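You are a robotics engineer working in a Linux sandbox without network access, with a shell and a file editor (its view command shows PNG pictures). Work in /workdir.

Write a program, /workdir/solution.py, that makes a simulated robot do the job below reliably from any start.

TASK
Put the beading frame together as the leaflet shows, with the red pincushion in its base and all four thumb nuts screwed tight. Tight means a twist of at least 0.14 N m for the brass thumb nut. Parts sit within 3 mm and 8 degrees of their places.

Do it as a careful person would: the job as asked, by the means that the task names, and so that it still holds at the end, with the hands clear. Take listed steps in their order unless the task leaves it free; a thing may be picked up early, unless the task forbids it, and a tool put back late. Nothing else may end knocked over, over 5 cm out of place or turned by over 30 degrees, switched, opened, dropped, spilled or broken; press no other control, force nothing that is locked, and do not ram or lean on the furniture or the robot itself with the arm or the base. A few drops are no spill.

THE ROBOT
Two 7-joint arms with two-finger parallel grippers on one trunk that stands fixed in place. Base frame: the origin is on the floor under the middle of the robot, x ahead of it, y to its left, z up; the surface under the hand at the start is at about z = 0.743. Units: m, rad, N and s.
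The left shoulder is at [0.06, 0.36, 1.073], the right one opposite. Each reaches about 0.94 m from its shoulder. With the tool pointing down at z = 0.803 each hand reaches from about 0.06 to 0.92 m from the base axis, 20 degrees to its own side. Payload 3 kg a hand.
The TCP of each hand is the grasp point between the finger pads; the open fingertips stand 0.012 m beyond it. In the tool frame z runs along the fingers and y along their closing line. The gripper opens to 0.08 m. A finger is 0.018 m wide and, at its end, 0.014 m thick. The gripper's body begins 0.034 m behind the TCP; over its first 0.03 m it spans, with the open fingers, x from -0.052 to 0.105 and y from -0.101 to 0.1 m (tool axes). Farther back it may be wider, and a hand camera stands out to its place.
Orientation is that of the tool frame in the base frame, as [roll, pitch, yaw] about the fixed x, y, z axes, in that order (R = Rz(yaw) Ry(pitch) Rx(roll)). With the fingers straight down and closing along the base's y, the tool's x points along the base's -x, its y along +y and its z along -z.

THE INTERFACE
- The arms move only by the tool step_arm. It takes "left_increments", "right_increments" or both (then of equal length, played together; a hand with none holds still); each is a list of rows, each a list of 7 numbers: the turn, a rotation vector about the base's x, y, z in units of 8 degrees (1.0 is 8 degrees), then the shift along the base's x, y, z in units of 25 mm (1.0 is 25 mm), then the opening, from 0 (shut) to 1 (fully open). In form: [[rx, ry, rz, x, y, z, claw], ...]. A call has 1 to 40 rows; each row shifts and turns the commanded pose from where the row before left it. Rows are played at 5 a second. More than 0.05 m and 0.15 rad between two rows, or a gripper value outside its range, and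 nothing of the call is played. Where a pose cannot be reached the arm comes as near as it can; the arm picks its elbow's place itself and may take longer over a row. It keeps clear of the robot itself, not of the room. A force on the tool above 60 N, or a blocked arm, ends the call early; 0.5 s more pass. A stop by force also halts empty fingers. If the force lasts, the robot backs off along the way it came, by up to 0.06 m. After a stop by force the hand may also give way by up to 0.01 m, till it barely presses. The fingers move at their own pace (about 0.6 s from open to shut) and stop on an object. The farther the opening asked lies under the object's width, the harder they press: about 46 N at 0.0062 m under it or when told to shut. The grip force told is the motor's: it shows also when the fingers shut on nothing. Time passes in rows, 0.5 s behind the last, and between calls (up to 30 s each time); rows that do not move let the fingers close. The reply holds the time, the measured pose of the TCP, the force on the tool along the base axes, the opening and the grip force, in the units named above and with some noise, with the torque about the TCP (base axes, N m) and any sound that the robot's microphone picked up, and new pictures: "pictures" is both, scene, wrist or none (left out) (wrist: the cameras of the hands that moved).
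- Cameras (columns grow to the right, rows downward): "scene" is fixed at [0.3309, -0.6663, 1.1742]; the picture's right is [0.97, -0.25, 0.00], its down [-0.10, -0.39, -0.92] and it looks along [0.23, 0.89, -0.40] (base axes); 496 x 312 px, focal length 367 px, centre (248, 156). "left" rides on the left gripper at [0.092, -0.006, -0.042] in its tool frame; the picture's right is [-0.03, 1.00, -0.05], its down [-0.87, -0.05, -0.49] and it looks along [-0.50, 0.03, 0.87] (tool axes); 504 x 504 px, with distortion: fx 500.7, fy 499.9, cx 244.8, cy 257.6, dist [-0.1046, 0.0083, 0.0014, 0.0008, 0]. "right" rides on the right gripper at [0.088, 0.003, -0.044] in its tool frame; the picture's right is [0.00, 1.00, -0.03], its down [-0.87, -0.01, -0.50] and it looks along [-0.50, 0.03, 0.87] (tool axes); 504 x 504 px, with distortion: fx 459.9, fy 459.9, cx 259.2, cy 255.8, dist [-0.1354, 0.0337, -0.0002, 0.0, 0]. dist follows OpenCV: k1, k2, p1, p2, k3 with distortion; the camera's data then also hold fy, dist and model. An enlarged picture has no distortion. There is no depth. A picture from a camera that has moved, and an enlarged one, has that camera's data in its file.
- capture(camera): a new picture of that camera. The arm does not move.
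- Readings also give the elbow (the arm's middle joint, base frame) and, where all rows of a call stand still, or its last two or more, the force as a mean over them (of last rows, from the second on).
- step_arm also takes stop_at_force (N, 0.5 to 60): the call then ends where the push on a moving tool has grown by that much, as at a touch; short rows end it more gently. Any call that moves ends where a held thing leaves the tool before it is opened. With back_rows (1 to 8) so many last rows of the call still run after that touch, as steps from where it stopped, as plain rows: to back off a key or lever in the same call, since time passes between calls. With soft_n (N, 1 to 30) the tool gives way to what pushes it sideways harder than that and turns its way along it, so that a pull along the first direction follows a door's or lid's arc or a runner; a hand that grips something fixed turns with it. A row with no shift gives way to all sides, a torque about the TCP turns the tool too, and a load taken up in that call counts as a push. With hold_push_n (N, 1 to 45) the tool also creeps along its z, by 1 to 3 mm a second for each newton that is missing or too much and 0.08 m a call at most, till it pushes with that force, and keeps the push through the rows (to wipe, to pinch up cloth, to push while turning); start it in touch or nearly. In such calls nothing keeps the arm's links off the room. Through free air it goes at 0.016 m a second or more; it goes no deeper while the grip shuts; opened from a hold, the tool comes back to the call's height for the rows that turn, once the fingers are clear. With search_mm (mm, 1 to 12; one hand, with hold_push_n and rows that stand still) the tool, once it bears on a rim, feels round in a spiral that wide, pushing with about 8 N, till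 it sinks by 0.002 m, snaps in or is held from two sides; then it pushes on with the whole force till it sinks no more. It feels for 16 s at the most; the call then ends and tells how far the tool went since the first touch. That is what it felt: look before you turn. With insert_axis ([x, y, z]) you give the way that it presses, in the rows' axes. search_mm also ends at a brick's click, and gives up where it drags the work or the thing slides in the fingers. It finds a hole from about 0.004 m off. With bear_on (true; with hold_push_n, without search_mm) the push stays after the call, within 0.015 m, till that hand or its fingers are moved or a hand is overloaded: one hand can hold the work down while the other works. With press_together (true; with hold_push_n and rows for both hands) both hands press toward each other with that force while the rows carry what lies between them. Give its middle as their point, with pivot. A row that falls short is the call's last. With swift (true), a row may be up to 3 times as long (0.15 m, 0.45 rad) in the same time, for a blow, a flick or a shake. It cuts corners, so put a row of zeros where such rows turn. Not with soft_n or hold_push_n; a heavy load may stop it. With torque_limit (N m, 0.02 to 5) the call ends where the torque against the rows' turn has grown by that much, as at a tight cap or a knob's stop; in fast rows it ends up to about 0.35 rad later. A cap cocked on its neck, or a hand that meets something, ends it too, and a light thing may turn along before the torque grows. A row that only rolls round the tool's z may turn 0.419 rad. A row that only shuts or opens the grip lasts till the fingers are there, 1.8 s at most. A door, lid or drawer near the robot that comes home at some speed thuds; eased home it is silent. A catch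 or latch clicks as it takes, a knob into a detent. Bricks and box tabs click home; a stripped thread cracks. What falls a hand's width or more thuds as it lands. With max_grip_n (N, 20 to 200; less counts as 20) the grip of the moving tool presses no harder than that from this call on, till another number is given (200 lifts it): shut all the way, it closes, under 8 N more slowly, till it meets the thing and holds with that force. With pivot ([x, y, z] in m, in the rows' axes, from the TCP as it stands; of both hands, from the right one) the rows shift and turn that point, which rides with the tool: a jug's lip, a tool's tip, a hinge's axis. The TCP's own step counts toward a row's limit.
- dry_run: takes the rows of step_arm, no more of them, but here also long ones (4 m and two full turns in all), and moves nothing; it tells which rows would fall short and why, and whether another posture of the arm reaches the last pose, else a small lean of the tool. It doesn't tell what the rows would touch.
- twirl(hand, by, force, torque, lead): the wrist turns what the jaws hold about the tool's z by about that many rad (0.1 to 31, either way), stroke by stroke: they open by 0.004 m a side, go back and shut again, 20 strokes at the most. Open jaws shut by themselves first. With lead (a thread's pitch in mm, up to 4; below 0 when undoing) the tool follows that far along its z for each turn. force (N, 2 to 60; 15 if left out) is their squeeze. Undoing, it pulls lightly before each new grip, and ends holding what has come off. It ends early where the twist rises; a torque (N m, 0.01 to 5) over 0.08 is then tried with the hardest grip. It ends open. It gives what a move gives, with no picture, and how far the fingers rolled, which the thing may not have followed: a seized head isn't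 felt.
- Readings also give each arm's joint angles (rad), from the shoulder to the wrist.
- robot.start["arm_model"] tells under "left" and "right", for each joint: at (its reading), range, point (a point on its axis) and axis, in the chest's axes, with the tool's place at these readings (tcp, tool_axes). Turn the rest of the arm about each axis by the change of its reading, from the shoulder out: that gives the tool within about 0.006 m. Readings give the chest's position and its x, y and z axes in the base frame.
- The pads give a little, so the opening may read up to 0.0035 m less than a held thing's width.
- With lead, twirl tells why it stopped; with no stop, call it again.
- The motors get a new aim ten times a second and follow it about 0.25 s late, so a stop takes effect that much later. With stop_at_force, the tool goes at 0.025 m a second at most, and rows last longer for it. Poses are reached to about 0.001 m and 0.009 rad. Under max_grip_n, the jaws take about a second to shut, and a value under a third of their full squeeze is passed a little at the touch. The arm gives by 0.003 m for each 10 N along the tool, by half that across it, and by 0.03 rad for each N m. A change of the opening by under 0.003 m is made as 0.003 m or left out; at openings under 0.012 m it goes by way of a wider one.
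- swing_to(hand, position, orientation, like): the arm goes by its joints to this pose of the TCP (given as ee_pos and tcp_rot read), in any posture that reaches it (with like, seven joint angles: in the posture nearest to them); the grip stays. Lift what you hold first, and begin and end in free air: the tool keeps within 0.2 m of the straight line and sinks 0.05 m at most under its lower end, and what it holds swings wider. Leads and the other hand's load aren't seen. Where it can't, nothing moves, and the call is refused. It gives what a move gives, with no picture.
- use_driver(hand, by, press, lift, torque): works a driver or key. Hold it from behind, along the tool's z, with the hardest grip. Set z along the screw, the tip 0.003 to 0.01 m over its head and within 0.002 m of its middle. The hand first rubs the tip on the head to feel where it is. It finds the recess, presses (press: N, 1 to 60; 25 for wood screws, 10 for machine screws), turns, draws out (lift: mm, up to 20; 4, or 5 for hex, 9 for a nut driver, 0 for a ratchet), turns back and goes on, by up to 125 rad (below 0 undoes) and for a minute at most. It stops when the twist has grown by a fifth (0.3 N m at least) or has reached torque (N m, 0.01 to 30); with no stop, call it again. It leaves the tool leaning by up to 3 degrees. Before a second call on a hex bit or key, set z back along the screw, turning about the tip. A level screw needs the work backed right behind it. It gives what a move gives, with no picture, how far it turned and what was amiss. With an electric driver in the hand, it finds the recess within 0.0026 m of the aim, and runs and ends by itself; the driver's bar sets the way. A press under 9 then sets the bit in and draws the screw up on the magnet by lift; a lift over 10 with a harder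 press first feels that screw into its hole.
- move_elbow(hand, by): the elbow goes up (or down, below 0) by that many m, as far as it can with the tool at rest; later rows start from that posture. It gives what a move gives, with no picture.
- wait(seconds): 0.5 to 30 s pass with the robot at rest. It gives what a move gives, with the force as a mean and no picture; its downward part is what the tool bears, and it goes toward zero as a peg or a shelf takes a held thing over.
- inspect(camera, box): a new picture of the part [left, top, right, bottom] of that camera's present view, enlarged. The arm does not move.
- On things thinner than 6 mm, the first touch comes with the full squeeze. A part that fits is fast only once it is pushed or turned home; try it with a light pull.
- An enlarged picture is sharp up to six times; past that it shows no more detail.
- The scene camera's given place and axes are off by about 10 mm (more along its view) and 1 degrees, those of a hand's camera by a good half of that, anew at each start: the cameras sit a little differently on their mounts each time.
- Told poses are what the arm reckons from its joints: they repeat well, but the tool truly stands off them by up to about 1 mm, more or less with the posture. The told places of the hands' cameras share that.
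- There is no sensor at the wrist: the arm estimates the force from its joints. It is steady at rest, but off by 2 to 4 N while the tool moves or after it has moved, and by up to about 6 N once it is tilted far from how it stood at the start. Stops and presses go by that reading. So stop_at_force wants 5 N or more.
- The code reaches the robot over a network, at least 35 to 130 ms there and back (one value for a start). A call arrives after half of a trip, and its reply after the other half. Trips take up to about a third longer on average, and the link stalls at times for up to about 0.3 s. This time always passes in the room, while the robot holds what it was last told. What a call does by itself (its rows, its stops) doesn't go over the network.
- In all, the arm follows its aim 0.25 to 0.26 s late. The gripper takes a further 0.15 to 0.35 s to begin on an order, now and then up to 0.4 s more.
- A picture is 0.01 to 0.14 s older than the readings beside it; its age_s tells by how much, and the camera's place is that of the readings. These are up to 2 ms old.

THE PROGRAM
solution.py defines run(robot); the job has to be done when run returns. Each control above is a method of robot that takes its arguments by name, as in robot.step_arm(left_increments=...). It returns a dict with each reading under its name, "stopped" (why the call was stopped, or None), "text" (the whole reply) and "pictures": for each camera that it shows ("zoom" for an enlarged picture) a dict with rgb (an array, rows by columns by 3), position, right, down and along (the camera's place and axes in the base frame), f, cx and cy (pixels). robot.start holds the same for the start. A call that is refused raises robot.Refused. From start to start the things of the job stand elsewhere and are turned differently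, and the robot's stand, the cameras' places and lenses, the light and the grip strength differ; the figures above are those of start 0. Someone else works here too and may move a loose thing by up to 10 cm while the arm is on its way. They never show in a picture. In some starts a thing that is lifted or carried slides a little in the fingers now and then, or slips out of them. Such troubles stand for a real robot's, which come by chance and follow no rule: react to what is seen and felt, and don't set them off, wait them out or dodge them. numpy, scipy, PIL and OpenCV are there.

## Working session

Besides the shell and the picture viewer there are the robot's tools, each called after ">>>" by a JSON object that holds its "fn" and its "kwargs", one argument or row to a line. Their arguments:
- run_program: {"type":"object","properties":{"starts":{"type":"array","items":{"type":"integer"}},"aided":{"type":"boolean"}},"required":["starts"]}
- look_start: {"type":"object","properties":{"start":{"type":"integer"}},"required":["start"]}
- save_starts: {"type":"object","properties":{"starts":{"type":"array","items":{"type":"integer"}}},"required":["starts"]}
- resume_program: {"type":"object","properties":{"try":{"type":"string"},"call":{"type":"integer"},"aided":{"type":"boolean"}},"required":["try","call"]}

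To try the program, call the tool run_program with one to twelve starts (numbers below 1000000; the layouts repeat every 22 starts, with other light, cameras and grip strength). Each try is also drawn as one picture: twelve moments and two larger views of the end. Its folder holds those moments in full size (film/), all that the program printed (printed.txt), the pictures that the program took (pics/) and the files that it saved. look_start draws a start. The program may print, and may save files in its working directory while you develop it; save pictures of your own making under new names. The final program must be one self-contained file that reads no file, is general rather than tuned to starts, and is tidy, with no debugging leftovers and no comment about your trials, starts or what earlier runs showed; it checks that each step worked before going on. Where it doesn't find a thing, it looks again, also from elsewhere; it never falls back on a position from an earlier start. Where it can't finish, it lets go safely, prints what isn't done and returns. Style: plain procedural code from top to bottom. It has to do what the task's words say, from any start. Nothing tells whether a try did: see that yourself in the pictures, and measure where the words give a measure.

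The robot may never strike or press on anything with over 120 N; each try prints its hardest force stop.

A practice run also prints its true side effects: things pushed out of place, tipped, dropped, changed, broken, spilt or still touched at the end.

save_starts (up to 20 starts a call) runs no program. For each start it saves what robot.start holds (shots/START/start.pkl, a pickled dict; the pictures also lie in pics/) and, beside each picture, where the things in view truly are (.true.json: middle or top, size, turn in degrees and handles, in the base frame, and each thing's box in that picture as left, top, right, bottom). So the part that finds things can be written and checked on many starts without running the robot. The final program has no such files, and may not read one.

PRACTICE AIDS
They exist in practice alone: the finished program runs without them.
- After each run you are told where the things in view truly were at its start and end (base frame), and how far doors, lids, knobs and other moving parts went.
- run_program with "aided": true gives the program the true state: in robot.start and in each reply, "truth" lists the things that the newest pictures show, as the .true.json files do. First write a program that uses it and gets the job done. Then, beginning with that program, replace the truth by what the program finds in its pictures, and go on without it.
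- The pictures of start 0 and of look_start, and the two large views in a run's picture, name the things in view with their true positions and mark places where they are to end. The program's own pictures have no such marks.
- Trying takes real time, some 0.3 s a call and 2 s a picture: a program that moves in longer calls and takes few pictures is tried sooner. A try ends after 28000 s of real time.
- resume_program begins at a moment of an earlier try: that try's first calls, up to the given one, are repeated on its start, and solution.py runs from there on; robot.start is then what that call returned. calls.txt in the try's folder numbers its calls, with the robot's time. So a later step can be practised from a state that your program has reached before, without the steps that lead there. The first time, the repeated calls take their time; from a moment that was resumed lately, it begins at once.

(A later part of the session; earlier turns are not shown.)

```bash
cd /workdir && cat src/30_cam.py src/40_fit.py
```

```text
# ---------------------------------------------------------------- cameras

def told_frame(picture):
    left, _, right = np.linalg.svd(np.array([picture["right"], picture["down"], picture["along"]]).T)
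    return pose(picture["position"], left @ right)


def camera_in_tool(job, hand):
    told = np.mean(job["told_mounts"][hand], axis=0)
    left, _, right = np.linalg.svd(rot_of(told))
    return pose(place_of(told), left @ right) @ job["mount_error"][hand]


def raw_pixels(job, hand, tool, points):
    """Where the points lie in the hand camera's whole picture at that tool pose."""
    lens = job["lens"][hand]
    local = apply(inverse(tool @ camera_in_tool(job, hand)), points)
    flat = local[..., :2] / np.maximum(local[..., 2:], 0.01)
    radius = np.minimum(dot(flat, flat), 1.0)[..., None]
    k1, k2 = lens.get("dist", (0, 0))[:2]
    return flat * (1 + k1 * radius + k2 * radius ** 2) * lens["f"] + [lens["cx"], lens["cy"]]


def open_pixels(job, hand, view, tool, with_load=True):
    """1 for the pixels that neither the fingers nor their load cover, else 0."""
    box = grid(*[(-1, 1)] * 3)
    aside = job["now"][hand + "_grip_width"] / 2
    blocks = [grid((-0.011, 0.011), side * np.array([aside, aside + 0.022]), (-0.034, 0.014)) for side in (-1, 1)]
    if with_load and (held := holding(job, hand)):
        blocks += [apply(held["frame"], middle + box * (half + 0.002)) for _, middle, half in job["shapes"][held["kind"]]["solids"]]
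    mask = np.ones(view["rgb"].shape[:2], np.float32)
    for block in blocks:
        cv2.fillConvexPoly(mask, cv2.convexHull(np.int32(np.clip(project(view, apply(tool, block)), -3e4, 3e4))), 0)
    return mask


def picture(job, hand, points=None, of_load=False):
    """An undistorted picture from the hand's camera, enlarged to the points if there are any."""
    if not job["at_rest"]:
        call(job, "wait", seconds=0.8)
    size = np.array(job["lens"][hand]["rgb"].shape[1::-1])
    low, side = np.zeros(2), size.min()
    if points is not None:
        pixels = np.clip(raw_pixels(job, hand, tool_pose(job, hand), points), 0, size)
        side = np.clip(np.ptp(pixels, axis=0).max(), side / 5, side)
        low = np.clip((pixels.min(0) + pixels.max(0) - side) / 2, 0, size - side)
    shot = call(job, "inspect", camera=hand, box=[int(v) for v in (*low, *(low + side))])["pictures"]["zoom"]
    told = told_frame(shot)
    job["told_mounts"][hand].append(inverse(tool_pose(job, hand)) @ told)
    view = {"rgb": np.asarray(shot["rgb"]), "hand": hand, "told": told, "frame": told @ job["mount_error"][hand],
            "f": shot["f"], "centre": np.array([shot["cx"], shot["cy"]]) - 0.5, "joints": joint_axes(job, hand)}
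    return {**view, "open": open_pixels(job, hand, view, tool_pose(job, hand), not of_load)}


def project(view, points):
    local = (points - place_of(view["frame"])) @ rot_of(view["frame"])
    return local[..., :2] / np.maximum(local[..., 2:], 1e-3) * view["f"] + view["centre"]


def on_level(view, pixels, z):
    """Where the rays through the pixels meet the height z."""
    flat = (np.asarray(pixels, float) - view["centre"]) / view["f"]
    rays = rotate(view["frame"], np.concatenate([flat, np.ones_like(flat[..., :1])], -1))
    eye = place_of(view["frame"])
    return eye + rays * (z - eye[2]) / np.minimum(rays[..., 2:], -0.05)


def in_picture(view, pixels, margin=2):
    return np.all((pixels > margin) & (pixels < np.array(view["rgb"].shape[1::-1]) - 1 - margin), axis=-1)


def shows(view, points, margin=4):
    pixels = project(view, points)
    return in_picture(view, pixels, margin) & (sample(view["open"], pixels) > 0.5)


def looking(job, hand, eye, target, roll=0.0):
    """The tool pose that puts the camera at eye, looking at the target."""
    along = unit(np.asarray(target, float) - eye)
    level = np.stack([np.cos(roll), np.sin(roll), np.zeros_like(roll)], -1)
    right = unit(np.cross(level, along))
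    frame = pose(eye, np.stack(np.broadcast_arrays(right, np.cross(along, right), along), -1))
    return frame @ inverse(camera_in_tool(job, hand))


def parked(job, hand):
    return job["aim"][hand][2, 3] > 1.45


def park(job, hand):
    """Takes the hand high up before its shoulder, out of the other arm's way."""
    if not parked(job, hand):
        (travel if "maps" in job else move)(job, hand, pose([0.40, 0.36 * SIDE[hand], 1.2], DOWN))
        move(job, hand, pose([0.31, 0.38 * SIDE[hand], 1.5], DOWN), exact=False)


def survey(job):
    """Overlapping pictures from high above, as far to each side of the base as the kit may lie."""
    views, best = [], (job["base"], None, 9.0) if "base" in job else (pose([0.68, 0, 0]), None, 0.0)
    for hand, extent in (("left", 0.33), ("right", 0.42)):
        park(job, OTHER[hand])
        park(job, hand)
        for index in range(8 if hand == "left" else 6):
            aside, farther = 0.10 + 0.07 * index, 0.6 * np.clip(best[0][0, 3] - 0.66, 0, 0.15)
            if index > 3 and (best[2] < 0.1 or aside > SIDE[hand] * best[0][1, 3] + extent):
                break
            eye_x, eye_z, target_x = (0.42, 1.30, 0.55) if index % 2 else (0.56, 1.26, 0.74)
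            eye = np.array([eye_x + farther, SIDE[hand] * aside, eye_z])
            target = [target_x + farther, SIDE[hand] * (0.03 + 0.09 * index), NOMINAL_TABLE]
            move(job, hand, within_reach(hand, looking(job, hand, eye, target)), exact=False)
            views.append(picture(job, hand))
            best = max(best, spot_base(views[-1]), key=lambda found: found[2])
    return views, best[0] if best[2] > 0.1 else None


def views_round_base(job, hand, base):
    """Pictures of the base from several sides, with the hand pointing at it and rolling about its own axis."""
    target, side, views = place_of(base), SIDE[hand], []
    corners = apply(base, grid([-0.125, 0.125], [-0.095, 0.095], [0]))
    leans = grid(np.linspace(-0.8, 0.8, 17), np.linspace(-0.8, 0.8, 17), [0])
    leans = leans[length(leans) <= 0.81]
    for distance, lean, rolls in ((0.31, (0, 0), (1.4, 0, -1.5, -3)), (0.33, (0.5, -0.3), (-2.2,)),
                                  (0.42, (0.4, 0.5), (-2.8, -0.8, 1.2)), (0.33, (-0.3, 0.5), (0,))):
        options = []
        for extra in (0, 0.04, 0.08, 0.12, 0.16):
            along = unit(leans - Z)
            tips = target - (distance + extra) * along
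            tools = np.array([rolled(hand, tips, along, roll) for roll in rolls])
            lowest = tips[:, 2] - 0.1 * length(along[:, :2]) + 0.03
            misfit = length(leans[:, :2] - np.multiply(lean, [1, -side])) + 3 * extra
            misfit += 10 * np.maximum(strain(hand, tools).max(0) - 0.8, 0) + 100 * np.maximum(1.05 - np.minimum(lowest, tips[:, 2] - 0.012), 0)
            options.append((misfit.min(), tools[:, misfit.argmin()]))
        for tool in min(options, key=lambda option: option[0])[1]:
            move(job, hand, tool, exact=False)
            views.append(picture(job, hand, corners))
    return views


def new_job(robot):
    job = {"robot": robot, "now": dict(robot.start), "lens": dict(robot.start["pictures"]), "at_rest": True, "held": None,
           "mount_error": {hand: np.eye(4) for hand in HANDS}, "opening": {hand: FULL_OPENING for hand in HANDS}}
    job["aim"] = {hand: tool_pose(job, hand) for hand in HANDS}
    job["told_mounts"] = {hand: [inverse(job["aim"][hand]) @ told_frame(job["lens"][hand])] for hand in HANDS}
    return job


# ---------------------------------------------------------------- fitting shapes to the edges in pictures

MIX = np.float32([[1 / 3, 1 / 3, 1 / 3], [1.3, -1.3, 0], [0.5, 0.5, -1]])


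def shades(view, blur):
    """Brightness and two colour differences, blurred by about that many pixels."""
    level = int(np.clip(np.round(2 * np.log2(max(blur, 0.1) / 0.7)), 0, 7))
    cache = view.setdefault("shades", {})
    if level not in cache:
        cache[level] = cv2.GaussianBlur(view["rgb"].astype(np.float32) @ MIX.T, (0, 0), 0.7 * 2 ** (level / 2))
    return cache[level]


def sample(image, pixels):
    flat = pixels.reshape(-1, 2).astype(np.float32)
    rows = np.resize(flat, (len(flat) // 1024 + 1, 1024, 2))
    values = cv2.remap(image, rows, None, cv2.INTER_LINEAR, borderMode=cv2.BORDER_REPLICATE)
    return values.reshape((-1,) + image.shape[2:])[:len(flat)].reshape(pixels.shape[:-1] + image.shape[2:])


def hidden(points, eye, solids):
    """Whether the solids block the way from the points to the eye."""
    ways = np.multiply.outer(np.geomspace(1.2 * MM, 0.12, 26), unit(eye - points))
    return (distance_to(solids, points + ways) < -0.2 * MM).any(0)


def visible_edges(shape, frame, eye):
    """Edge samples that face the eye: their places, their sideways directions as seen from there, their kinds."""
    eye = apply(inverse(frame), eye)
    sight = unit(eye - shape["points"])
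    first, second = (dot(normal, sight) for normal in shape["normals"])
    keep = np.flatnonzero(np.where(shape["kinds"] == OUTLINE, first * second < 0, np.maximum(first, second) > 0.1))
    keep = keep[~hidden(shape["points"][keep], eye, shape["solids"])]
    across = np.where((shape["kinds"] == OUTLINE)[:, None], sum(shape["normals"]), np.cross(shape["directions"], sight))
    across = unit(across - dot(across, sight)[:, None] * sight)
    corner = sum(shape["normals"])
    out = np.where((first * second < 0)[:, None], across * np.sign(dot(across, corner))[:, None], unit(corner))
    points = shape["points"] + (shape["kinds"] == ROUNDED)[:, None] * ROUNDING * (out - corner)
    return apply(frame, points[keep]), rotate(frame, across[keep]), shape["kinds"][keep]


def measure_edges(view, points, across, kinds, reach):
    """How far sideways of each sample the picture shows an edge, and how plainly (0 to 1)."""
    pixel = np.median(length(points - place_of(view["frame"]))) / view["f"]
    reach = max(reach, 1.5 * pixel)
    blur = max(0.7 * pixel, reach / 7)
    offsets = np.linspace(-1.2, 1.2, 25) * reach
    along = unit(np.cross(across, points - place_of(view["frame"])))[:, None] * blur
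    line = points[:, None] + across[:, None] * offsets[:, None]
    image = shades(view, blur / pixel)
    step = across[:, None] * blur
    a, b, c, d = (sample(image, project(view, line + i * step + j * along)) for i in (-1, 1) for j in (-1, 1))
    change, drift = (c + d - a - b) / 2, (b + d - a - c) / 2
    strength = np.where((kinds == RIM)[:, None], change[..., 0], length(change)) - 0.7 * length(drift)
    before, middle, after = strength[:, :-2], strength[:, 1:-1], strength[:, 2:]
    plain = np.where((middle >= before) & (middle > after), np.maximum(middle, 0), 0)
    plain = plain ** 2 / (plain ** 2 + 7.0 ** 2)
    best = np.arange(len(points)), (plain * np.maximum(middle, 0) ** 0.25 * np.exp(-(offsets[1:-1] / reach) ** 2)).argmax(1)
    fine = (after[best] - before[best]) / np.maximum(2 * (2 * middle[best] - before[best] - after[best]), 1e-6)
    return offsets[1:-1][best[1]] + np.clip(fine, -0.5, 0.5) * 0.1 * reach, plain[best], pixel


def collect_edges(views, shape, frame, reach, covers=()):
    """Per view: (view, places, sideways directions, offsets, plainness, pixel size) of the shape's edges."""
    found = []
    for view in views:
        eye = place_of(view["frame"])
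        points, across, kinds = visible_edges(shape, frame, eye)
        keep = shows(view, points)
        for solids, where in covers:
            keep[keep] = ~hidden(apply(inverse(where), points[keep]), apply(inverse(where), eye), solids)
        if keep.sum() > 5:
            found.append((view, points[keep], across[keep], *measure_edges(view, points[keep], across[keep], kinds[keep], reach)))
    return found


def robust_step(rows, offsets, weights, noise, slack, drift):
    """Least squares that discounts outliers and keeps drift + step within about slack."""
    step = np.zeros(rows.shape[1])
    for widen in (3, 2, 1, 1):
        trust = weights / noise ** 2 / (1 + ((offsets - rows @ step) / (widen * noise)) ** 2) ** 2 / 6
        step = np.linalg.solve(rows.T @ (rows * trust[:, None]) + np.diag(slack ** -2.0),
                               rows.T @ (trust * offsets) - drift / slack ** 2)
    return step


def motion_rows(points, across, frame):
    """How a turn and shift of the frame, in its own axes, moves each point sideways."""
    return np.c_[np.cross(points - place_of(frame), across) @ rot_of(frame), across @ rot_of(frame)]


def fit(views, shape, guess, reaches, slack, covers=(), pivot=np.eye(4)):
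    """Refines a pose, by about slack in the pivot's axes. Gives it and the share of edges that the pictures confirm."""
    frame, drift = guess, np.zeros(6)
    for reach in reaches:
        found = collect_edges(views, shape, frame, reach * MM, covers)
        if not found:
            return guess, 0.0
        points, across, offsets, plain = (np.concatenate([edges[k] for edges in found]) for k in (1, 2, 3, 4))
        noise = np.concatenate([np.full(len(edges[1]), max(0.3 * reach * MM, 0.5 * edges[5])) for edges in found])
        rows = motion_rows(points, across, frame @ pivot)
        step = robust_step(rows, offsets, plain, noise, np.asarray(slack), drift)
        frame, drift = nudged(frame @ pivot, step) @ inverse(pivot), drift + step
    return frame, float(np.mean(plain * np.exp(-0.5 * ((offsets - rows @ step) / (1.3 * noise)) ** 2)))


def peaks(image, spacing, count):
    rows, columns = np.nonzero(image == ndimage.maximum_filter(image, spacing))
    order = np.argsort(-image[rows, columns])[:count]
    return rows[order], columns[order]


def dark_spots(view, width, z, count=40):
    """Places of the small dark spots in a picture, taken to lie at height z, and their contrast."""
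    blur = 0.3 * width * view["f"] * -view["frame"][2, 2] / (view["frame"][2, 3] - z)
    light = cv2.GaussianBlur(np.log(view["rgb"].astype(np.float32).mean(-1) + 12), (0, 0), 0.6 * blur)
    size = 2 * int(2.8 * blur + 1) + 1
    depth = cv2.morphologyEx(light, cv2.MORPH_BLACKHAT, np.ones((size, size), np.uint8))
    for line in (np.ones((1, size)), np.ones((size, 1)), np.eye(size), np.eye(size)[::-1]):
        depth = np.minimum(depth, cv2.morphologyEx(light, cv2.MORPH_BLACKHAT, line.astype(np.uint8)))
    depth = cv2.GaussianBlur(depth, (0, 0), blur)
    rows, columns = peaks(depth, size, count)
    return on_level(view, np.c_[columns, rows], z), depth[rows, columns]


def spot_base(view):
    """A rough pose of the base from the pattern of its five sockets in one picture, and how plain that is."""
    spots, contrast = dark_spots(view, 12.5 * MM, NOMINAL_TABLE + 25 * MM)
    half_angle = np.arctan2(65, 95)
    best = None, None, 0.0
    for (middle, centre), (_, corner) in itertools.permutations(enumerate(spots), 2):
        arm = corner - centre
        if 0.092 < length(arm) < 0.135:
            other = turn(-2 * half_angle * Z) @ arm
            gaps = length(spots - (centre + np.array([arm, -arm, other, -other]))[:, None])
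            members = [middle, *gaps.argmin(1)]
            score = np.sort(contrast[members])[:3].mean() * np.exp(-(gaps.min(1).max() / 0.006) ** 2)
            if score > best[2]:
                best = pose(centre, turn((np.arctan2(arm[1], arm[0]) - half_angle) * Z)), length(arm) / 0.1151, score
    return best


def sight_sockets(view, base, scale):
    """Which of the base's sockets a picture shows, and where they are in the camera's frame."""
    sockets = np.array([hole[1] for hole in DRAWINGS["base"]["holes"]]) * MM * scale
    spots, contrast = dark_spots(view, 12.5 * MM, base[2, 3])
    misses = spots - apply(base, sockets)[:, None]
    merit = contrast * np.exp(-(length(misses) / 0.025) ** 2)
    seen = (merit.max(1) > 0.05) & in_picture(view, project(view, spots[merit.argmax(1)]), 15)
    if seen.sum() < 3:
        return None
    pixels = project(view, spots[merit.argmax(1)][seen])
    change = least_squares(lambda c: np.r_[(project(view, apply(nudged(base, c), sockets[seen])) - pixels).ravel(), 30 * c],
                           np.zeros(6)).x
    frame, score = fit([view], rims_only(make_shape(DRAWINGS["base"], scale)), nudged(base, change), (3, 2, 1, 1), [0.05] * 6)
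    return (seen, apply(inverse(view["frame"]) @ frame, sockets[seen])) if score > 0.55 else None


def calibrate(job, views, base):
    """Finds how both hand cameras truly sit, the base's pose and the kit's scale from pictures of the base."""
    sockets, scale = np.array([hole[1] for hole in DRAWINGS["base"]["holes"]]) * MM, 0.965
    sightings = [(view, *found) for view in views if (found := sight_sockets(view, base, scale))]
    if any(sum(view["hand"] == hand for view, *_ in sightings) < 5 for hand in HANDS):
        return False
    errors = {hand: np.eye(4) for hand in HANDS}
    # Unknowns: the base and its scale, each hand's camera mount and joint offsets, and a little jitter per picture.
    slack = np.r_[1e-6, 1e-6, [0.05] * 5, np.tile([0.02] * 6 + [0.0015] * 6, 2),
                  np.tile([0.0002] * 3 + [0.0001] * 3, len(sightings))]
    for noise in (20, 5, 3, 2, 2):
        rows, offsets = [], []
        for index, (view, seen, local) in enumerate(sightings):
            camera, first = view["told"] @ errors[view["hand"]], 7 + 12 * HANDS.index(view["hand"])
            points = apply(base, sockets[seen] * scale)
            for axis in rot_of(camera).T[:2]:
                across = unit(np.cross(rotate(camera, local), axis))
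                block = np.zeros((len(points), len(slack)))
                block[:, :7] = np.c_[motion_rows(points, across, base), dot(points - place_of(base), across)]
                for column in (first, 31 + 6 * index):
                    block[:, column:column + 6] = -motion_rows(points, across, camera)
                for joint, (direction, pivot) in enumerate(view["joints"][:6]):
                    block[:, first + 6 + joint] = -dot(np.cross(direction, points - pivot), across)
                rows.append(block)
                offsets.append(dot(apply(camera, local) - points, across))
        step = robust_step(np.vstack(rows), np.concatenate(offsets), 5000.0, noise * MM, slack, 0)
        errors = {hand: nudged(errors[hand], step[7 + 12 * k:13 + 12 * k]) for k, hand in enumerate(HANDS)}
        base, scale = nudged(base, step[:6]), scale * (1 + step[6])
    for view in views:
        view["frame"] = view["told"] @ errors[view["hand"]]
    job.update(mount_error=errors, base=base, scale=scale, table=base[2, 3] - 26 * MM * scale,
               shapes={kind: make_shape(drawing, scale, skin=True) for kind, drawing in DRAWINGS.items()})
    return True


def only(shape, keep):
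    """The shape with some of its edge samples."""
    return {**shape, **{key: shape[key][keep] for key in ("points", "directions", "kinds")},
            "normals": tuple(normal[keep] for normal in shape["normals"])}


def rims_only(shape):
    return only(shape, shape["kinds"] == RIM)
```

```bash
cd /workdir && cat src/50_relief.py src/55_find.py src/60_room.py
```

```text
# ---------------------------------------------------------------- the heights of everything on the table

def new_area(corner, size, cell):
    """A grid of cells on the table, with the homography from (column, row) to (x, y)."""
    return {"corner": np.asarray(corner), "cell": cell, "counts": tuple(int(round(side / cell)) for side in size),
            "mapping": np.array([[0, cell, corner[0]], [cell, 0, corner[1]], [0, 0, 1]])}


def cell_places(area):
    return np.moveaxis(np.indices(area["counts"]), 0, -1) * area["cell"] + area["corner"]


def warped(image, mapping, counts, how=cv2.INTER_LINEAR):
    return cv2.warpPerspective(image, mapping, counts[1::-1], flags=how | cv2.WARP_INVERSE_MAP)


def at_height(places, z):
    return np.concatenate([places[..., :2], np.broadcast_to(np.asarray(z)[..., None], places.shape[:-1] + (1,))], -1)


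def level_mapping(view, z, shrink=1):
    """The homography from (x, y) at height z to the pixels of the shrunk picture."""
    centre = (view["centre"] + 0.5) / shrink - 0.5
    lens = np.array([[view["f"] / shrink, 0, centre[0]], [0, view["f"] / shrink, centre[1]], [0, 0, 1]])
    return lens @ rot_of(view["frame"]).T @ np.c_[X, Y, z * Z - place_of(view["frame"])]


def surface_heights(view, others, table, top):
    """Per pixel of the shrunk picture: the height at which the other pictures match it best, and whether they do."""
    above = view["frame"][2, 3] - table
    nearness = np.r_[np.arange(0.36, 0.9, 0.03), np.arange(1, 1 / max(1 - top / above, 0.3), 8 / view["f"])]
    levels, costs = table + above - above / nearness, []
    for z in levels:
        back, misfits = inverse(level_mapping(view, z, 3)), []
        for other in others:
            seen = warped(other["small"], level_mapping(other, z, 3) @ back, view["small"].shape)
            change = seen - view["small"]
            broad = cv2.blur(change, (9, 9))
            misfit = abs(change - broad) + 0.5 * np.maximum(abs(broad) - np.float32([0.12, 0.06, 0.08, 0]), 0)
            misfit = np.minimum(cv2.transform(misfit, np.float32([[1, 1, 1, 0]])), 0.25)
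            misfits.append(np.where(seen[..., 3] > 0.99, cv2.blur(misfit, (5, 5)), np.float32(0.09)))
        cost = np.sort(misfits, axis=0)[:3].mean(0)
        costs.append(0.6 * cost + 0.4 * cv2.blur(cost, (13, 13)) + 0.004 * (abs(z - table) > 1e-4))
    return np.float32(np.dstack([levels[np.argmin(costs, axis=0)], (np.min(costs, axis=0) < 0.085) * view["small"][..., 3]]))


def measure_relief(views, area, table, top):
    """The area with the heights of what stands on it. What no picture shows to be free counts as taken."""
    for view in views:
        shrunk = cv2.resize(np.float32(view["rgb"]), None, fx=1 / 3, fy=1 / 3, interpolation=cv2.INTER_AREA)
        view["small"] = np.dstack([cv2.GaussianBlur(np.log(shrunk + 20) @ MIX.T, (0, 0), 0.7), cv2.erode(cv2.resize(view["open"], shrunk.shape[1::-1]), np.ones((9, 9)))])
    even_out(views, at_height(cell_places(area)[::3, ::3], table))
    levels, step = np.linspace(top / 30, top, 30, retstep=True)
    free, taken = np.zeros((2, len(levels), *area["counts"]), np.float32)
    for view in views:
        others = sorted(views, key=lambda other: length(place_of(other["frame"]) - place_of(view["frame"])))[1:8]
        surface = surface_heights(view, others, table, top)
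        for index, level in enumerate(levels):
            mapping = level_mapping(view, table + level, 3) @ area["mapping"]
            height, sure = cv2.split(warped(surface, mapping, area["counts"], cv2.INTER_NEAREST))
            over = (table + level - height) / step
            free[index] += sure * (over > 0.5)
            taken[index] += sure * (over <= 0.5) * np.where(over > -3, 1, 0.15)
    solid = (taken > free) & (taken >= 2)
    unseen = np.cumprod(free <= taken, axis=0) > 0
    heights = ndimage.median_filter(((solid | unseen) * levels[:, None, None]).max(0), 3)
    return {**area, "heights": table + heights}


def even_out(views, places):
    """Takes the differences of exposure and colour cast out of the shrunk pictures."""
    pixels = [project(view, places) for view in views]
    shades_seen = [sample(view["small"], (where + 0.5) / 3 - 0.5)[..., :3] for view, where in zip(views, pixels)]
    inside = [in_picture(view, where) for view, where in zip(views, pixels)]
    rows, gaps = [np.ones(len(views))], [np.zeros(3)]
    for a, b in itertools.combinations(range(len(views)), 2):
        if (both := inside[a] & inside[b]).sum() > 200:
            rows.append(np.eye(len(views))[a] - np.eye(len(views))[b])
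            gaps.append(np.median((shades_seen[a] - shades_seen[b])[both], axis=0))
    for view, cast in zip(views, np.linalg.lstsq(np.array(rows), np.array(gaps), rcond=None)[0]):
        view["small"][..., :3] -= cast


# ---------------------------------------------------------------- finding the parts

# The ways a part can rest: its turn from upright in degrees, and the number of headings worth trying.
RESTS = {"cushion": [(0, 1), (62, 12)], "leg": [(0, 24), (90, 60)], "slat": [(0, 120), (90, 120)],
         "roller": [(0, 180), (90, 180)], "base": [(0, 240)],
         "nut": [(0, 1), (180, 1), (90, 16), (40, 12), (140, 12)]}
# How far a fit may turn (rad) and shift (m) a part from its guess, in the part's own axes.
SLACK = {kind: (*turns, 0.005, 0.005, 0.005) for kind, turns in (
    ("cushion", (0.05, 0.05, 0.01)), ("leg", (0.05, 0.05, 0.3)), ("slat", (0.05, 0.1, 0.1)),
    ("roller", (0.3, 0.1, 0.1)), ("nut", (0.1, 0.1, 0.01)), ("base", (1e-6, 1e-6, 0.05)))}
COUNTS = {"cushion": 1, "leg": 4, "slat": 2, "roller": 2, "nut": 4}
# How many turns about its own z leave a part looking the same; round parts are given 24.
FOLDS = {"cushion": 24, "leg": 4, "slat": 2, "roller": 2, "nut": 24, "base": 2}


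def resting(shape, rot, place):
    """The pose in which the shape, so turned, stands on the place with its main body over it."""
    lowest = (shape["points"] @ rot[2]).min()
    return pose(place - (rot @ shape["solids"][0][1]) * [1, 1, 0] - lowest * Z, rot)


def middle_of(job, part):
    return apply(part["frame"], job["shapes"][part["kind"]]["solids"][0][1])


def edge_spectra(views, area, table, levels):
    """Per level, the Fourier transform of the edges that the pictures share there, as doubled angles."""
    total = np.zeros((len(levels), *area["counts"], 3), np.float32)
    for view in views:
        to_picture = level_mapping(view, table, 1) @ area["mapping"]
        blur = 0.6 * area["cell"] * view["f"] / (view["frame"][2, 3] - table)
        flat = warped(shades(view, blur), to_picture, area["counts"])
        valid = cv2.erode(warped(view["open"], to_picture, area["counts"]), np.ones((5, 5)))
        slope = cv2.Sobel(flat, -1, 0, 1) / 4 + 1j * cv2.Sobel(flat, -1, 1, 0) / 4
        edge = (slope ** 2).sum(-1) / ((abs(slope) ** 2).sum(-1) + 14.0 ** 2) * valid
        field = np.float32(np.dstack([edge.real, edge.imag, valid]))
        for layer, z in zip(total, levels):
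            layer += warped(field, inverse(to_picture) @ level_mapping(view, z, 1) @ area["mapping"], area["counts"])
    return fft2((total[..., 0] + 1j * total[..., 1]) / (total[..., 2] + np.float32(0.5)))


def match_outline(shape, rots, spectra, area, table, levels):
    """Poses in which the outline of the shape, as seen from above, best matches the shared edges."""
    best, source = np.zeros(area["counts"], np.float32), np.zeros(area["counts"], int)
    frames = []
    for rot in rots:
        frame = resting(shape, rot, table * Z)
        points, across, _ = visible_edges(shape, frame, np.array([0.01, 0.02, 50]))
        level = abs(points[:, 2] - np.quantile(points[:, 2], 0.3)) < 0.009
        points, across = points[level], across[level]
        stencil, cells = np.zeros(area["counts"], np.complex64), points[:, :2] / area["cell"]
        for corner in grid([0, 1], [0, 1]):
            near = np.floor(cells).astype(int) + corner
            np.add.at(stencil, tuple((near % area["counts"]).T),
                      np.prod(1 - abs(cells - near), axis=1) * (across[:, 0] + 1j * across[:, 1]) ** 2 / len(points))
        stencil = np.conj(fft2(stencil))
        for spectrum, rise in zip(spectra, levels - np.median(points[:, 2])):
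            if -0.003 < rise < 0.032:
                score = ifft2(spectrum * stencil).real
                source[score > best] = len(frames)
                best = np.maximum(best, score)
                frames.append(shifted(frame, rise * Z))
    return [(best[cell], shifted(frames[source[cell]], at_height(area["corner"] + np.multiply(cell, area["cell"]), 0)))
            for cell in zip(*peaks(best, 9, 150))]


def match_studs(job, views, area):
    """Poses of legs that would stand under the thin upright steel things in the pictures."""
    total, count = np.zeros((2, *area["counts"]), np.float32)
    for view in views:
        size = 2 * int(0.007 * view["f"] / (view["frame"][2, 3] - job["table"] - 0.1)) + 1
        yellow = cv2.GaussianBlur(np.log(np.float32(view["rgb"]) + 20) @ MIX[2], (0, 0), size / 12)
        steel = np.minimum(cv2.morphologyEx(yellow, cv2.MORPH_BLACKHAT, np.ones((size, size))), 0.25)
        for rise in (0.084, 0.09, 0.096, 0.102):
            mapping = level_mapping(view, job["table"] + rise * job["scale"]) @ area["mapping"]
            total += warped(steel * view["open"], mapping, area["counts"])
            count += warped(view["open"], mapping, area["counts"])
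    places = cell_places(area)[peaks(total / (count + 3), 11, 12)]
    return [pose(at_height(place, job["table"] + 0.02 * job["scale"]), turn(heading * DEG * Z)) for place in places for heading in (0, 30, 60)]


def colour_match(views, kind, shape, frame):
    """From 0 to 1: how well the pictures show the colour of that kind of part at the pose."""
    _, middle, half = shape["solids"][0]
    points = apply(frame, middle + grid(*[(-0.6, 0.6)] * 3) * half)
    seen = [sample(view["rgb"], pixels)[in_picture(view, pixels)] for view in views for pixels in [project(view, points)]]
    red, green, blue = np.vstack(seen + [np.zeros((1, 3))]).T + 5.0
    if kind == "cushion":
        fits = (red > 1.6 * green) & (red > 1.4 * blue) & (green < 1.6 * blue + 8)
    elif kind == "nut":
        fits = (green > 1.7 * blue) & (red > 0.95 * green) & (red < 2.3 * green) | (np.minimum(red, green) > 215)
    elif kind == "roller":
        fits = (red < 1.35 * green) & (green < 1.25 * red) & (green < 1.8 * blue) & (blue < 1.25 * green) & (green > 45)
    elif kind == "base":
        fits = red > 0.9 * green
    else:
        fits = (red > green) & (green > 1.08 * blue) & (red < 2.2 * green) & (red > 45)
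    return min(1.0, 1.8 * fits.mean())


def views_of(views, place, count=5):
    """The pictures that show the place from nearest."""
    showing = [view for view in views if shows(view, place, 12)]
    return sorted(showing, key=lambda view: length(place_of(view["frame"]) - place))[:count]


def search(job, views, kinds, corner, size):
    """Sightings of parts of those kinds in that region of the table, the most convincing first."""
    area, table = new_area(corner, size, 2 * MM), job["table"]
    levels = table + np.arange(0.008, 0.09, 0.005)
    spectra, sightings = edge_spectra(views, area, table, levels), []
    for kind in kinds:
        shape = job["shapes"][kind]
        guesses = match_studs(job, views, area) if kind == "leg" else []
        for tilt, headings in RESTS[kind]:
            same = FOLDS[kind] if tilt == 0 or kind in ("slat", "roller") else 1
            rots = turn(np.arange(0, 1 / same, 1 / headings)[:, None] * 2 * np.pi * Z) @ turn(tilt * DEG * X)
            matches = [(score * colour_match(views_of(views, place_of(frame)), kind, shape, frame), frame)
                       for score, frame in match_outline(shape, rots, spectra, area, table, levels)]
            guesses += [frame for _, frame in sorted(matches, key=lambda match: -match[0])[:COUNTS.get(kind, 0) + 6]]
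        for guess in guesses:
            near = views_of(views, place_of(guess))
            frame, score = fit(near, shape, guess, (6, 5, 4, 3, 2, 2), SLACK[kind])
            sightings.append({"kind": kind, "frame": frame, "score": score * colour_match(near, kind, shape, frame)})
    return sorted(sightings, key=lambda sighting: -sighting["score"])


def overlaps(job, part, other):
    """Whether two parts would take up the same room."""
    for one, two in ((part, other), (other, part)):
        _, middle, half = job["shapes"][one["kind"]]["solids"][0]
        core = middle + grid(*(np.linspace(-1, 1, 9) * (size - 0.003) for size in half)) * 0.85
        if (distance_to(job["shapes"][two["kind"]]["solids"], apply(inverse(two["frame"]) @ one["frame"], core)) < 0).any():
            return True
    return False


def distinct(job, sightings, known):
    """The sightings that collide neither with a known part nor with a more convincing sighting."""
    kept = []
    for sighting in sightings:
        if not any(overlaps(job, sighting, other) for other in known + kept):
            kept.append(sighting)
    return kept




def levelled(job, kind, frame):
    """A round part's pose with a level x axis, and exactly upright or upside down where it nearly is."""
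    if FOLDS[kind] < 24:
        return frame
    axis, middle = frame[:3, 2], job["shapes"][kind]["solids"][0][1]
    tilt = np.arccos(np.round(axis[2]) if abs(axis[2]) > 0.97 else axis[2])
    rot = turn(np.arctan2(axis[0], -axis[1]) * Z) @ turn(tilt * X)
    return pose(apply(frame, middle) - rot @ middle, rot)


def mark_bonus(job, views, kind, frame):
    """Positive where a nut's hole or the pincushion's green button shows as the pose has it, else negative."""
    shape = job["shapes"][kind]
    if kind == "nut":
        facing = [view for view in views if dot(unit(place_of(frame) - place_of(view["frame"])), frame[:3, 2]) > 0.3]
        return 0.6 * (fit(facing, rims_only(shape), frame, (1, 0.7), [0.001] * 6)[1] - 0.3) if facing else 0.0
    if kind == "cushion":
        button = apply(frame, shape["solids"][-1][1] + ring(8) * 0.003)
        colours = np.vstack([np.float32(sample(view["rgb"], project(view, button))) for view in views])
        return 0.2 * np.mean(colours[:, 1] > colours[:, 0])
    return 0.0


def examine(job, views, kind, guess):
    """The exact pose of a part in close pictures, and how well they confirm it. Tries the ways it may lie."""
    shape = job["shapes"][kind]
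    middle = shape["solids"][0][1]
    guesses = [guess]
    if FOLDS[kind] == 24:
        rots = [turn(heading * Z) @ turn(tilt * DEG * X) for tilt, count in RESTS[kind]
                for heading in np.arange(count) * 2 * np.pi / count]
        guesses += [pose(apply(guess, middle) - rot @ middle, rot) for rot in rots]
    elif kind == "roller":
        guesses += [guess @ pose(rot=turn(roll * DEG * X)) for roll in range(20, 180, 20)]
    rough = sorted((fit(views, shape, frame, (7, 5, 3, 2, 1.5), SLACK[kind]) for frame in guesses), key=lambda found: -found[1])
    guesses = [frame for frame, _ in rough[:5]]
    if kind == "nut":
        guesses += [frame @ pose(middle, turn(np.pi * X)) for frame in guesses]
    fine = [fit(views, shape, frame, (3, 2, 1.5, 1, 0.7, 0.7), SLACK[kind]) for frame in guesses]
    frame, score = max(fine, key=lambda found: found[1] + mark_bonus(job, views, kind, found[0]))
    if FOLDS[kind] == 24:
        frame, score = fit(views, shape, levelled(job, kind, frame), (2, 1.5, 1, 0.7), [1e-6] * 3 + [0.003] * 3)
    return frame, score * colour_match(views, kind, shape, frame)


# ---------------------------------------------------------------- keeping clear of things

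MAP = new_area((0.1, -0.85), (1.1, 1.9), 2 * MM)
SIDE_ROOM = 0.58
# Points on the gripper's body and on its camera, in the tool's frame.
PALM = MM * np.vstack([grid([x], np.linspace(-98, 98, count), [z]) for x, z, count in
                       [(0, -34, 23)] + [(side * x, z, count) for side in (-1, 1) for x, z, count in
                                         ((7, -34, 23), (14, -34, 23), (21, -41, 23), (27, -52, 15), (32, -70, 11), (32, -95, 9))]]
                      + [grid([45, 60], [-12, 0, 12], [-48]), grid([75, 85, 95, 107], [-18, -6, 6, 18], [-33]), grid([112], [-18, 0, 18], [-65])])


def finger_points(opening):
    """Points on both fingers, in the tool's frame."""
    outline = [(0, 12, 14)] + [(side * x, z, thickness) for side in (-1, 1)
                               for x, z, thickness in ((5, 11.7, 14), (9, 7.5, 14), (10, -7, 15), (11, -22, 21))]
    return np.vstack([grid([x * MM], side * (opening / 2 + np.linspace(0, thickness * MM, 5)), [z * MM])
                      for x, z, thickness in outline for side in (-1, 1)])


def arm_points(hand, tools):
    """Points along the middle of the wrist and the forearm."""
    along = tools[..., :3, 2]
    elbow, wrist, forearm, outward = arm_shape(hand, place_of(tools), along)
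    points = [elbow] + [place_of(tools) - back * along for back in (0.14, 0.18, 0.22, 0.26)]
    for aside, back in itertools.product((-0.06, 0.06), (0, 0.07, 0.14, 0.21, 0.28)):
        points.append(wrist - back * forearm + aside * (back < 0.2) * np.cross(along, outward))
    return np.stack(points, -2)


def cells_of(area, points):
    cells = np.rint((points[..., :2] - area["corner"]) / area["cell"]).astype(int)
    return tuple(np.moveaxis(np.clip(cells, 0, np.array(area["counts"]) - 1), -1, 0))


def room_under(points, heights, area=MAP):
    return points[..., 2] - heights[cells_of(area, points)]


def grown(heights, by):
    steps = round(by / MAP["cell"])
    squared = cv2.dilate(heights, np.ones((3, 3)), iterations=round(0.41 * steps))
    return cv2.dilate(squared, cv2.getStructuringElement(cv2.MORPH_CROSS, (3, 3)), iterations=steps - round(0.41 * steps))


def skin_of(job, part):
    return apply(part["frame"], job["shapes"][part["kind"]]["skin"])


def heights_of(job, parts):
    heights = np.full(MAP["counts"], job["table"], np.float32)
    for part in parts:
        skin = skin_of(job, part)
        np.maximum.at(heights, cells_of(MAP, skin), np.float32(skin[:, 2]))
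    return heights


def seat_frame(job, seat):
    return job["base"] @ seat["local"]


def assembled(job):
    """The base and the parts that are in their seats."""
    return [{"kind": "base", "frame": job["base"]}] + [{"kind": seat["kind"], "frame": seat_frame(job, seat)}
                                                       for seat in job["seats"] if seat["filled"]]


def map_things(job, views):
    """Maps the heights of all things that are not parts of the kit."""
    relief = measure_relief(views, new_area(MAP["corner"], np.multiply(MAP["counts"], MAP["cell"]), 5 * MM), job["table"], 0.3)
    things = np.float32(relief["heights"][cells_of(relief, cell_places(MAP))])
    for part in job["loose"] + assembled(job):
        levels = skin_of(job, part)[:, 2]
        halo = grown(heights_of(job, [part]), 0.034 if part["kind"] == "leg" else 0.024) > job["table"] + MM
        if FOLDS[part["kind"]] == 24:
            halo &= cv2.morphologyEx(things, cv2.MORPH_OPEN, np.ones((17, 17))) < levels.max() + 0.06
        things[halo] = np.minimum(things[halo], levels.min() + 0.005)
    things[cell_places(MAP)[..., 1] > job["base"][1, 3] + SIDE_ROOM] = 2.0
    job["things"] = things


def obstacles(job, without=None, parts=None):
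    """Height maps, grown by the room that fingers, gripper and arm need."""
    parts = heights_of(job, [part for part in parts or job["loose"] + assembled(job) if part is not without])
    both = np.maximum(parts, job["things"])
    return {"parts": parts, "near parts": grown(parts, 0.004), "things": grown(job["things"], 0.008),
            "all": grown(both, 0.01), "wide": np.maximum(grown(parts, 0.02), grown(job["things"], 0.04)),
            "arm": np.max([grown(both, radius) + drop for radius, drop in ((0.066, 0.025), (0.054, 0.045), (0.034, 0.056))], axis=0)}


def moving_points(job, hand):
    """Points on the gripper, the fingers and what they hold, in the tool's frame."""
    points = [PALM[::2], finger_points(job["now"][hand + "_grip_width"])[::2]]
    if held := holding(job, hand):
        points.append(apply(held["frame"], job["shapes"][held["kind"]]["points"][::7]))
    return np.vstack(points)


def headroom(job, hand, tools, layer):
    """The least height of the hand, its load and the arm above the mapped things, per tool pose."""
    return np.minimum(room_under(apply(tools, moving_points(job, hand)), job["maps"][layer]).min(-1),
                      room_under(arm_points(hand, tools), job["maps"]["arm"]).min(-1))


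def within_reach(hand, tools):
    """The tool poses, drawn toward the shoulder or away from it where the arm needs that."""
    for _ in range(4):
        wrist = arm_shape(hand, place_of(tools), tools[..., :3, 2])[1] - shoulder(hand)
        excess = np.maximum(length(wrist) - LONGEST_SPAN, 0) - np.maximum(0.25 - length(wrist[..., :2]), 0)
        tools = shifted(tools, -unit(wrist * [1, 1, 0]) * excess[..., None])
    return tools


def travel(job, hand, goal):
    """Goes up, across and down to the goal, no higher than is needed to clear everything."""
    start = job["aim"][hand]
    routes = []
    for height in np.arange(min(start[2, 3], goal[2, 3], 1.2), 1.22, 0.02):
        ends = within_reach(hand, np.array([shifted(tool, Z * max(height - tool[2, 3], 0)) for tool in (start, goal)]))
        across = within_reach(hand, tool_path(hand, *ends))
        upright = np.concatenate([tool_path(hand, start, ends[0]), tool_path(hand, goal, ends[1])])
        slanted = upright[length(upright[:, None, :2, 3] - [start[:2, 3], goal[:2, 3]]).min(1) > 0.008]
        room = headroom(job, hand, np.concatenate([ends, across]), "wide").min()
        room = min(room - 0.025, headroom(job, hand, np.concatenate([ends, slanted]), "all").min())
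        routes.append((min(room, 0), height, ends[0], across))
        if room > 0:
            break
    *_, top, across = max(routes, key=lambda route: route[:2])
    if length(place_of(top) - place_of(start)) > 2 * MM:
        move(job, hand, top)
    follow(job, hand, across)
    if length(place_of(across[-1]) - place_of(goal)) > 0.1 * MM:
        move(job, hand, goal)


def vantage_points(job, hand, points, rot, nearest):
    """Tool poses from which the camera sees the points, with what speaks against each, and its lines of sight."""
    centre, mount = points.mean(0), camera_in_tool(job, hand)
    outward = unit((centre - shoulder(hand)) * [1, 1, 0])
    rots = np.array([rot] + [rot_of(rolled(hand, centre + 0.1 * Z, unit(lean * outward - Z), roll))
                             for lean in (0, 0.5) for roll in (1.2, 0, -1.5, -3)])
    rays = unit(grid(np.linspace(-0.42, 0.42, 7), np.linspace(-0.36, 0.24, 5), [1]))
    spots = apply(mount, np.vstack([rays * nearest * farther for farther in (1, 1.2, 1.45, 1.75, 2.2)]))
    tools = pose(centre - rotate(pose(rot=rots), spots), rots[:, None]).reshape(-1, 4, 4)
    misfit = np.repeat(np.arange(len(rots)) > 0, len(spots)) * 1.5
    keep = np.flatnonzero((strain(hand, tools) < 0.95) & (tools[:, 2, 3] < 1.3))
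    keep = keep[headroom(job, hand, tools[keep], "all") > 0.02]
    tools, eyes = tools[keep], place_of(tools[keep] @ mount)
    camera = {**job["lens"][hand], "frame": mount, "centre": np.array([job["lens"][hand][key] for key in ("cx", "cy")])}
    lost = ~shows({**camera, "open": open_pixels(job, hand, camera, np.eye(4))}, apply(inverse(tools), points))
    sights = unit(eyes - centre)
    blocked = (room_under(centre + sights[:, None] * np.arange(0.07, 0.2, 0.01)[:, None], job["maps"]["all"]) < 0).any(1)
    misfit = misfit[keep] + 4 * lost.mean(1) + blocked + 0.7 * length(eyes - centre) / nearest + 4 * np.maximum(0.75 - sights[:, 2], 0)
    return tools, misfit, sights


def look_at(job, hand, groups, rot, count, nearest=0.16):
    """Pictures of each group of points from some well-separated places, with the tool turned as given if it can be."""
    tools, misfit, sights = vantage_points(job, hand, np.vstack(groups), rot, nearest)
    if not len(tools):
        raise RuntimeError("there is no place to look from")
    chosen, views = [], []
    for _ in range(count):
        chosen.insert(0, misfit.argmin())
        misfit = misfit + 2.5 * np.exp(-length(sights - sights[chosen[0]]) / 0.3)
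    for tool in tools[chosen]:
        travel(job, hand, tool)
        views += [picture(job, hand, group) for group in groups]
    return views
```

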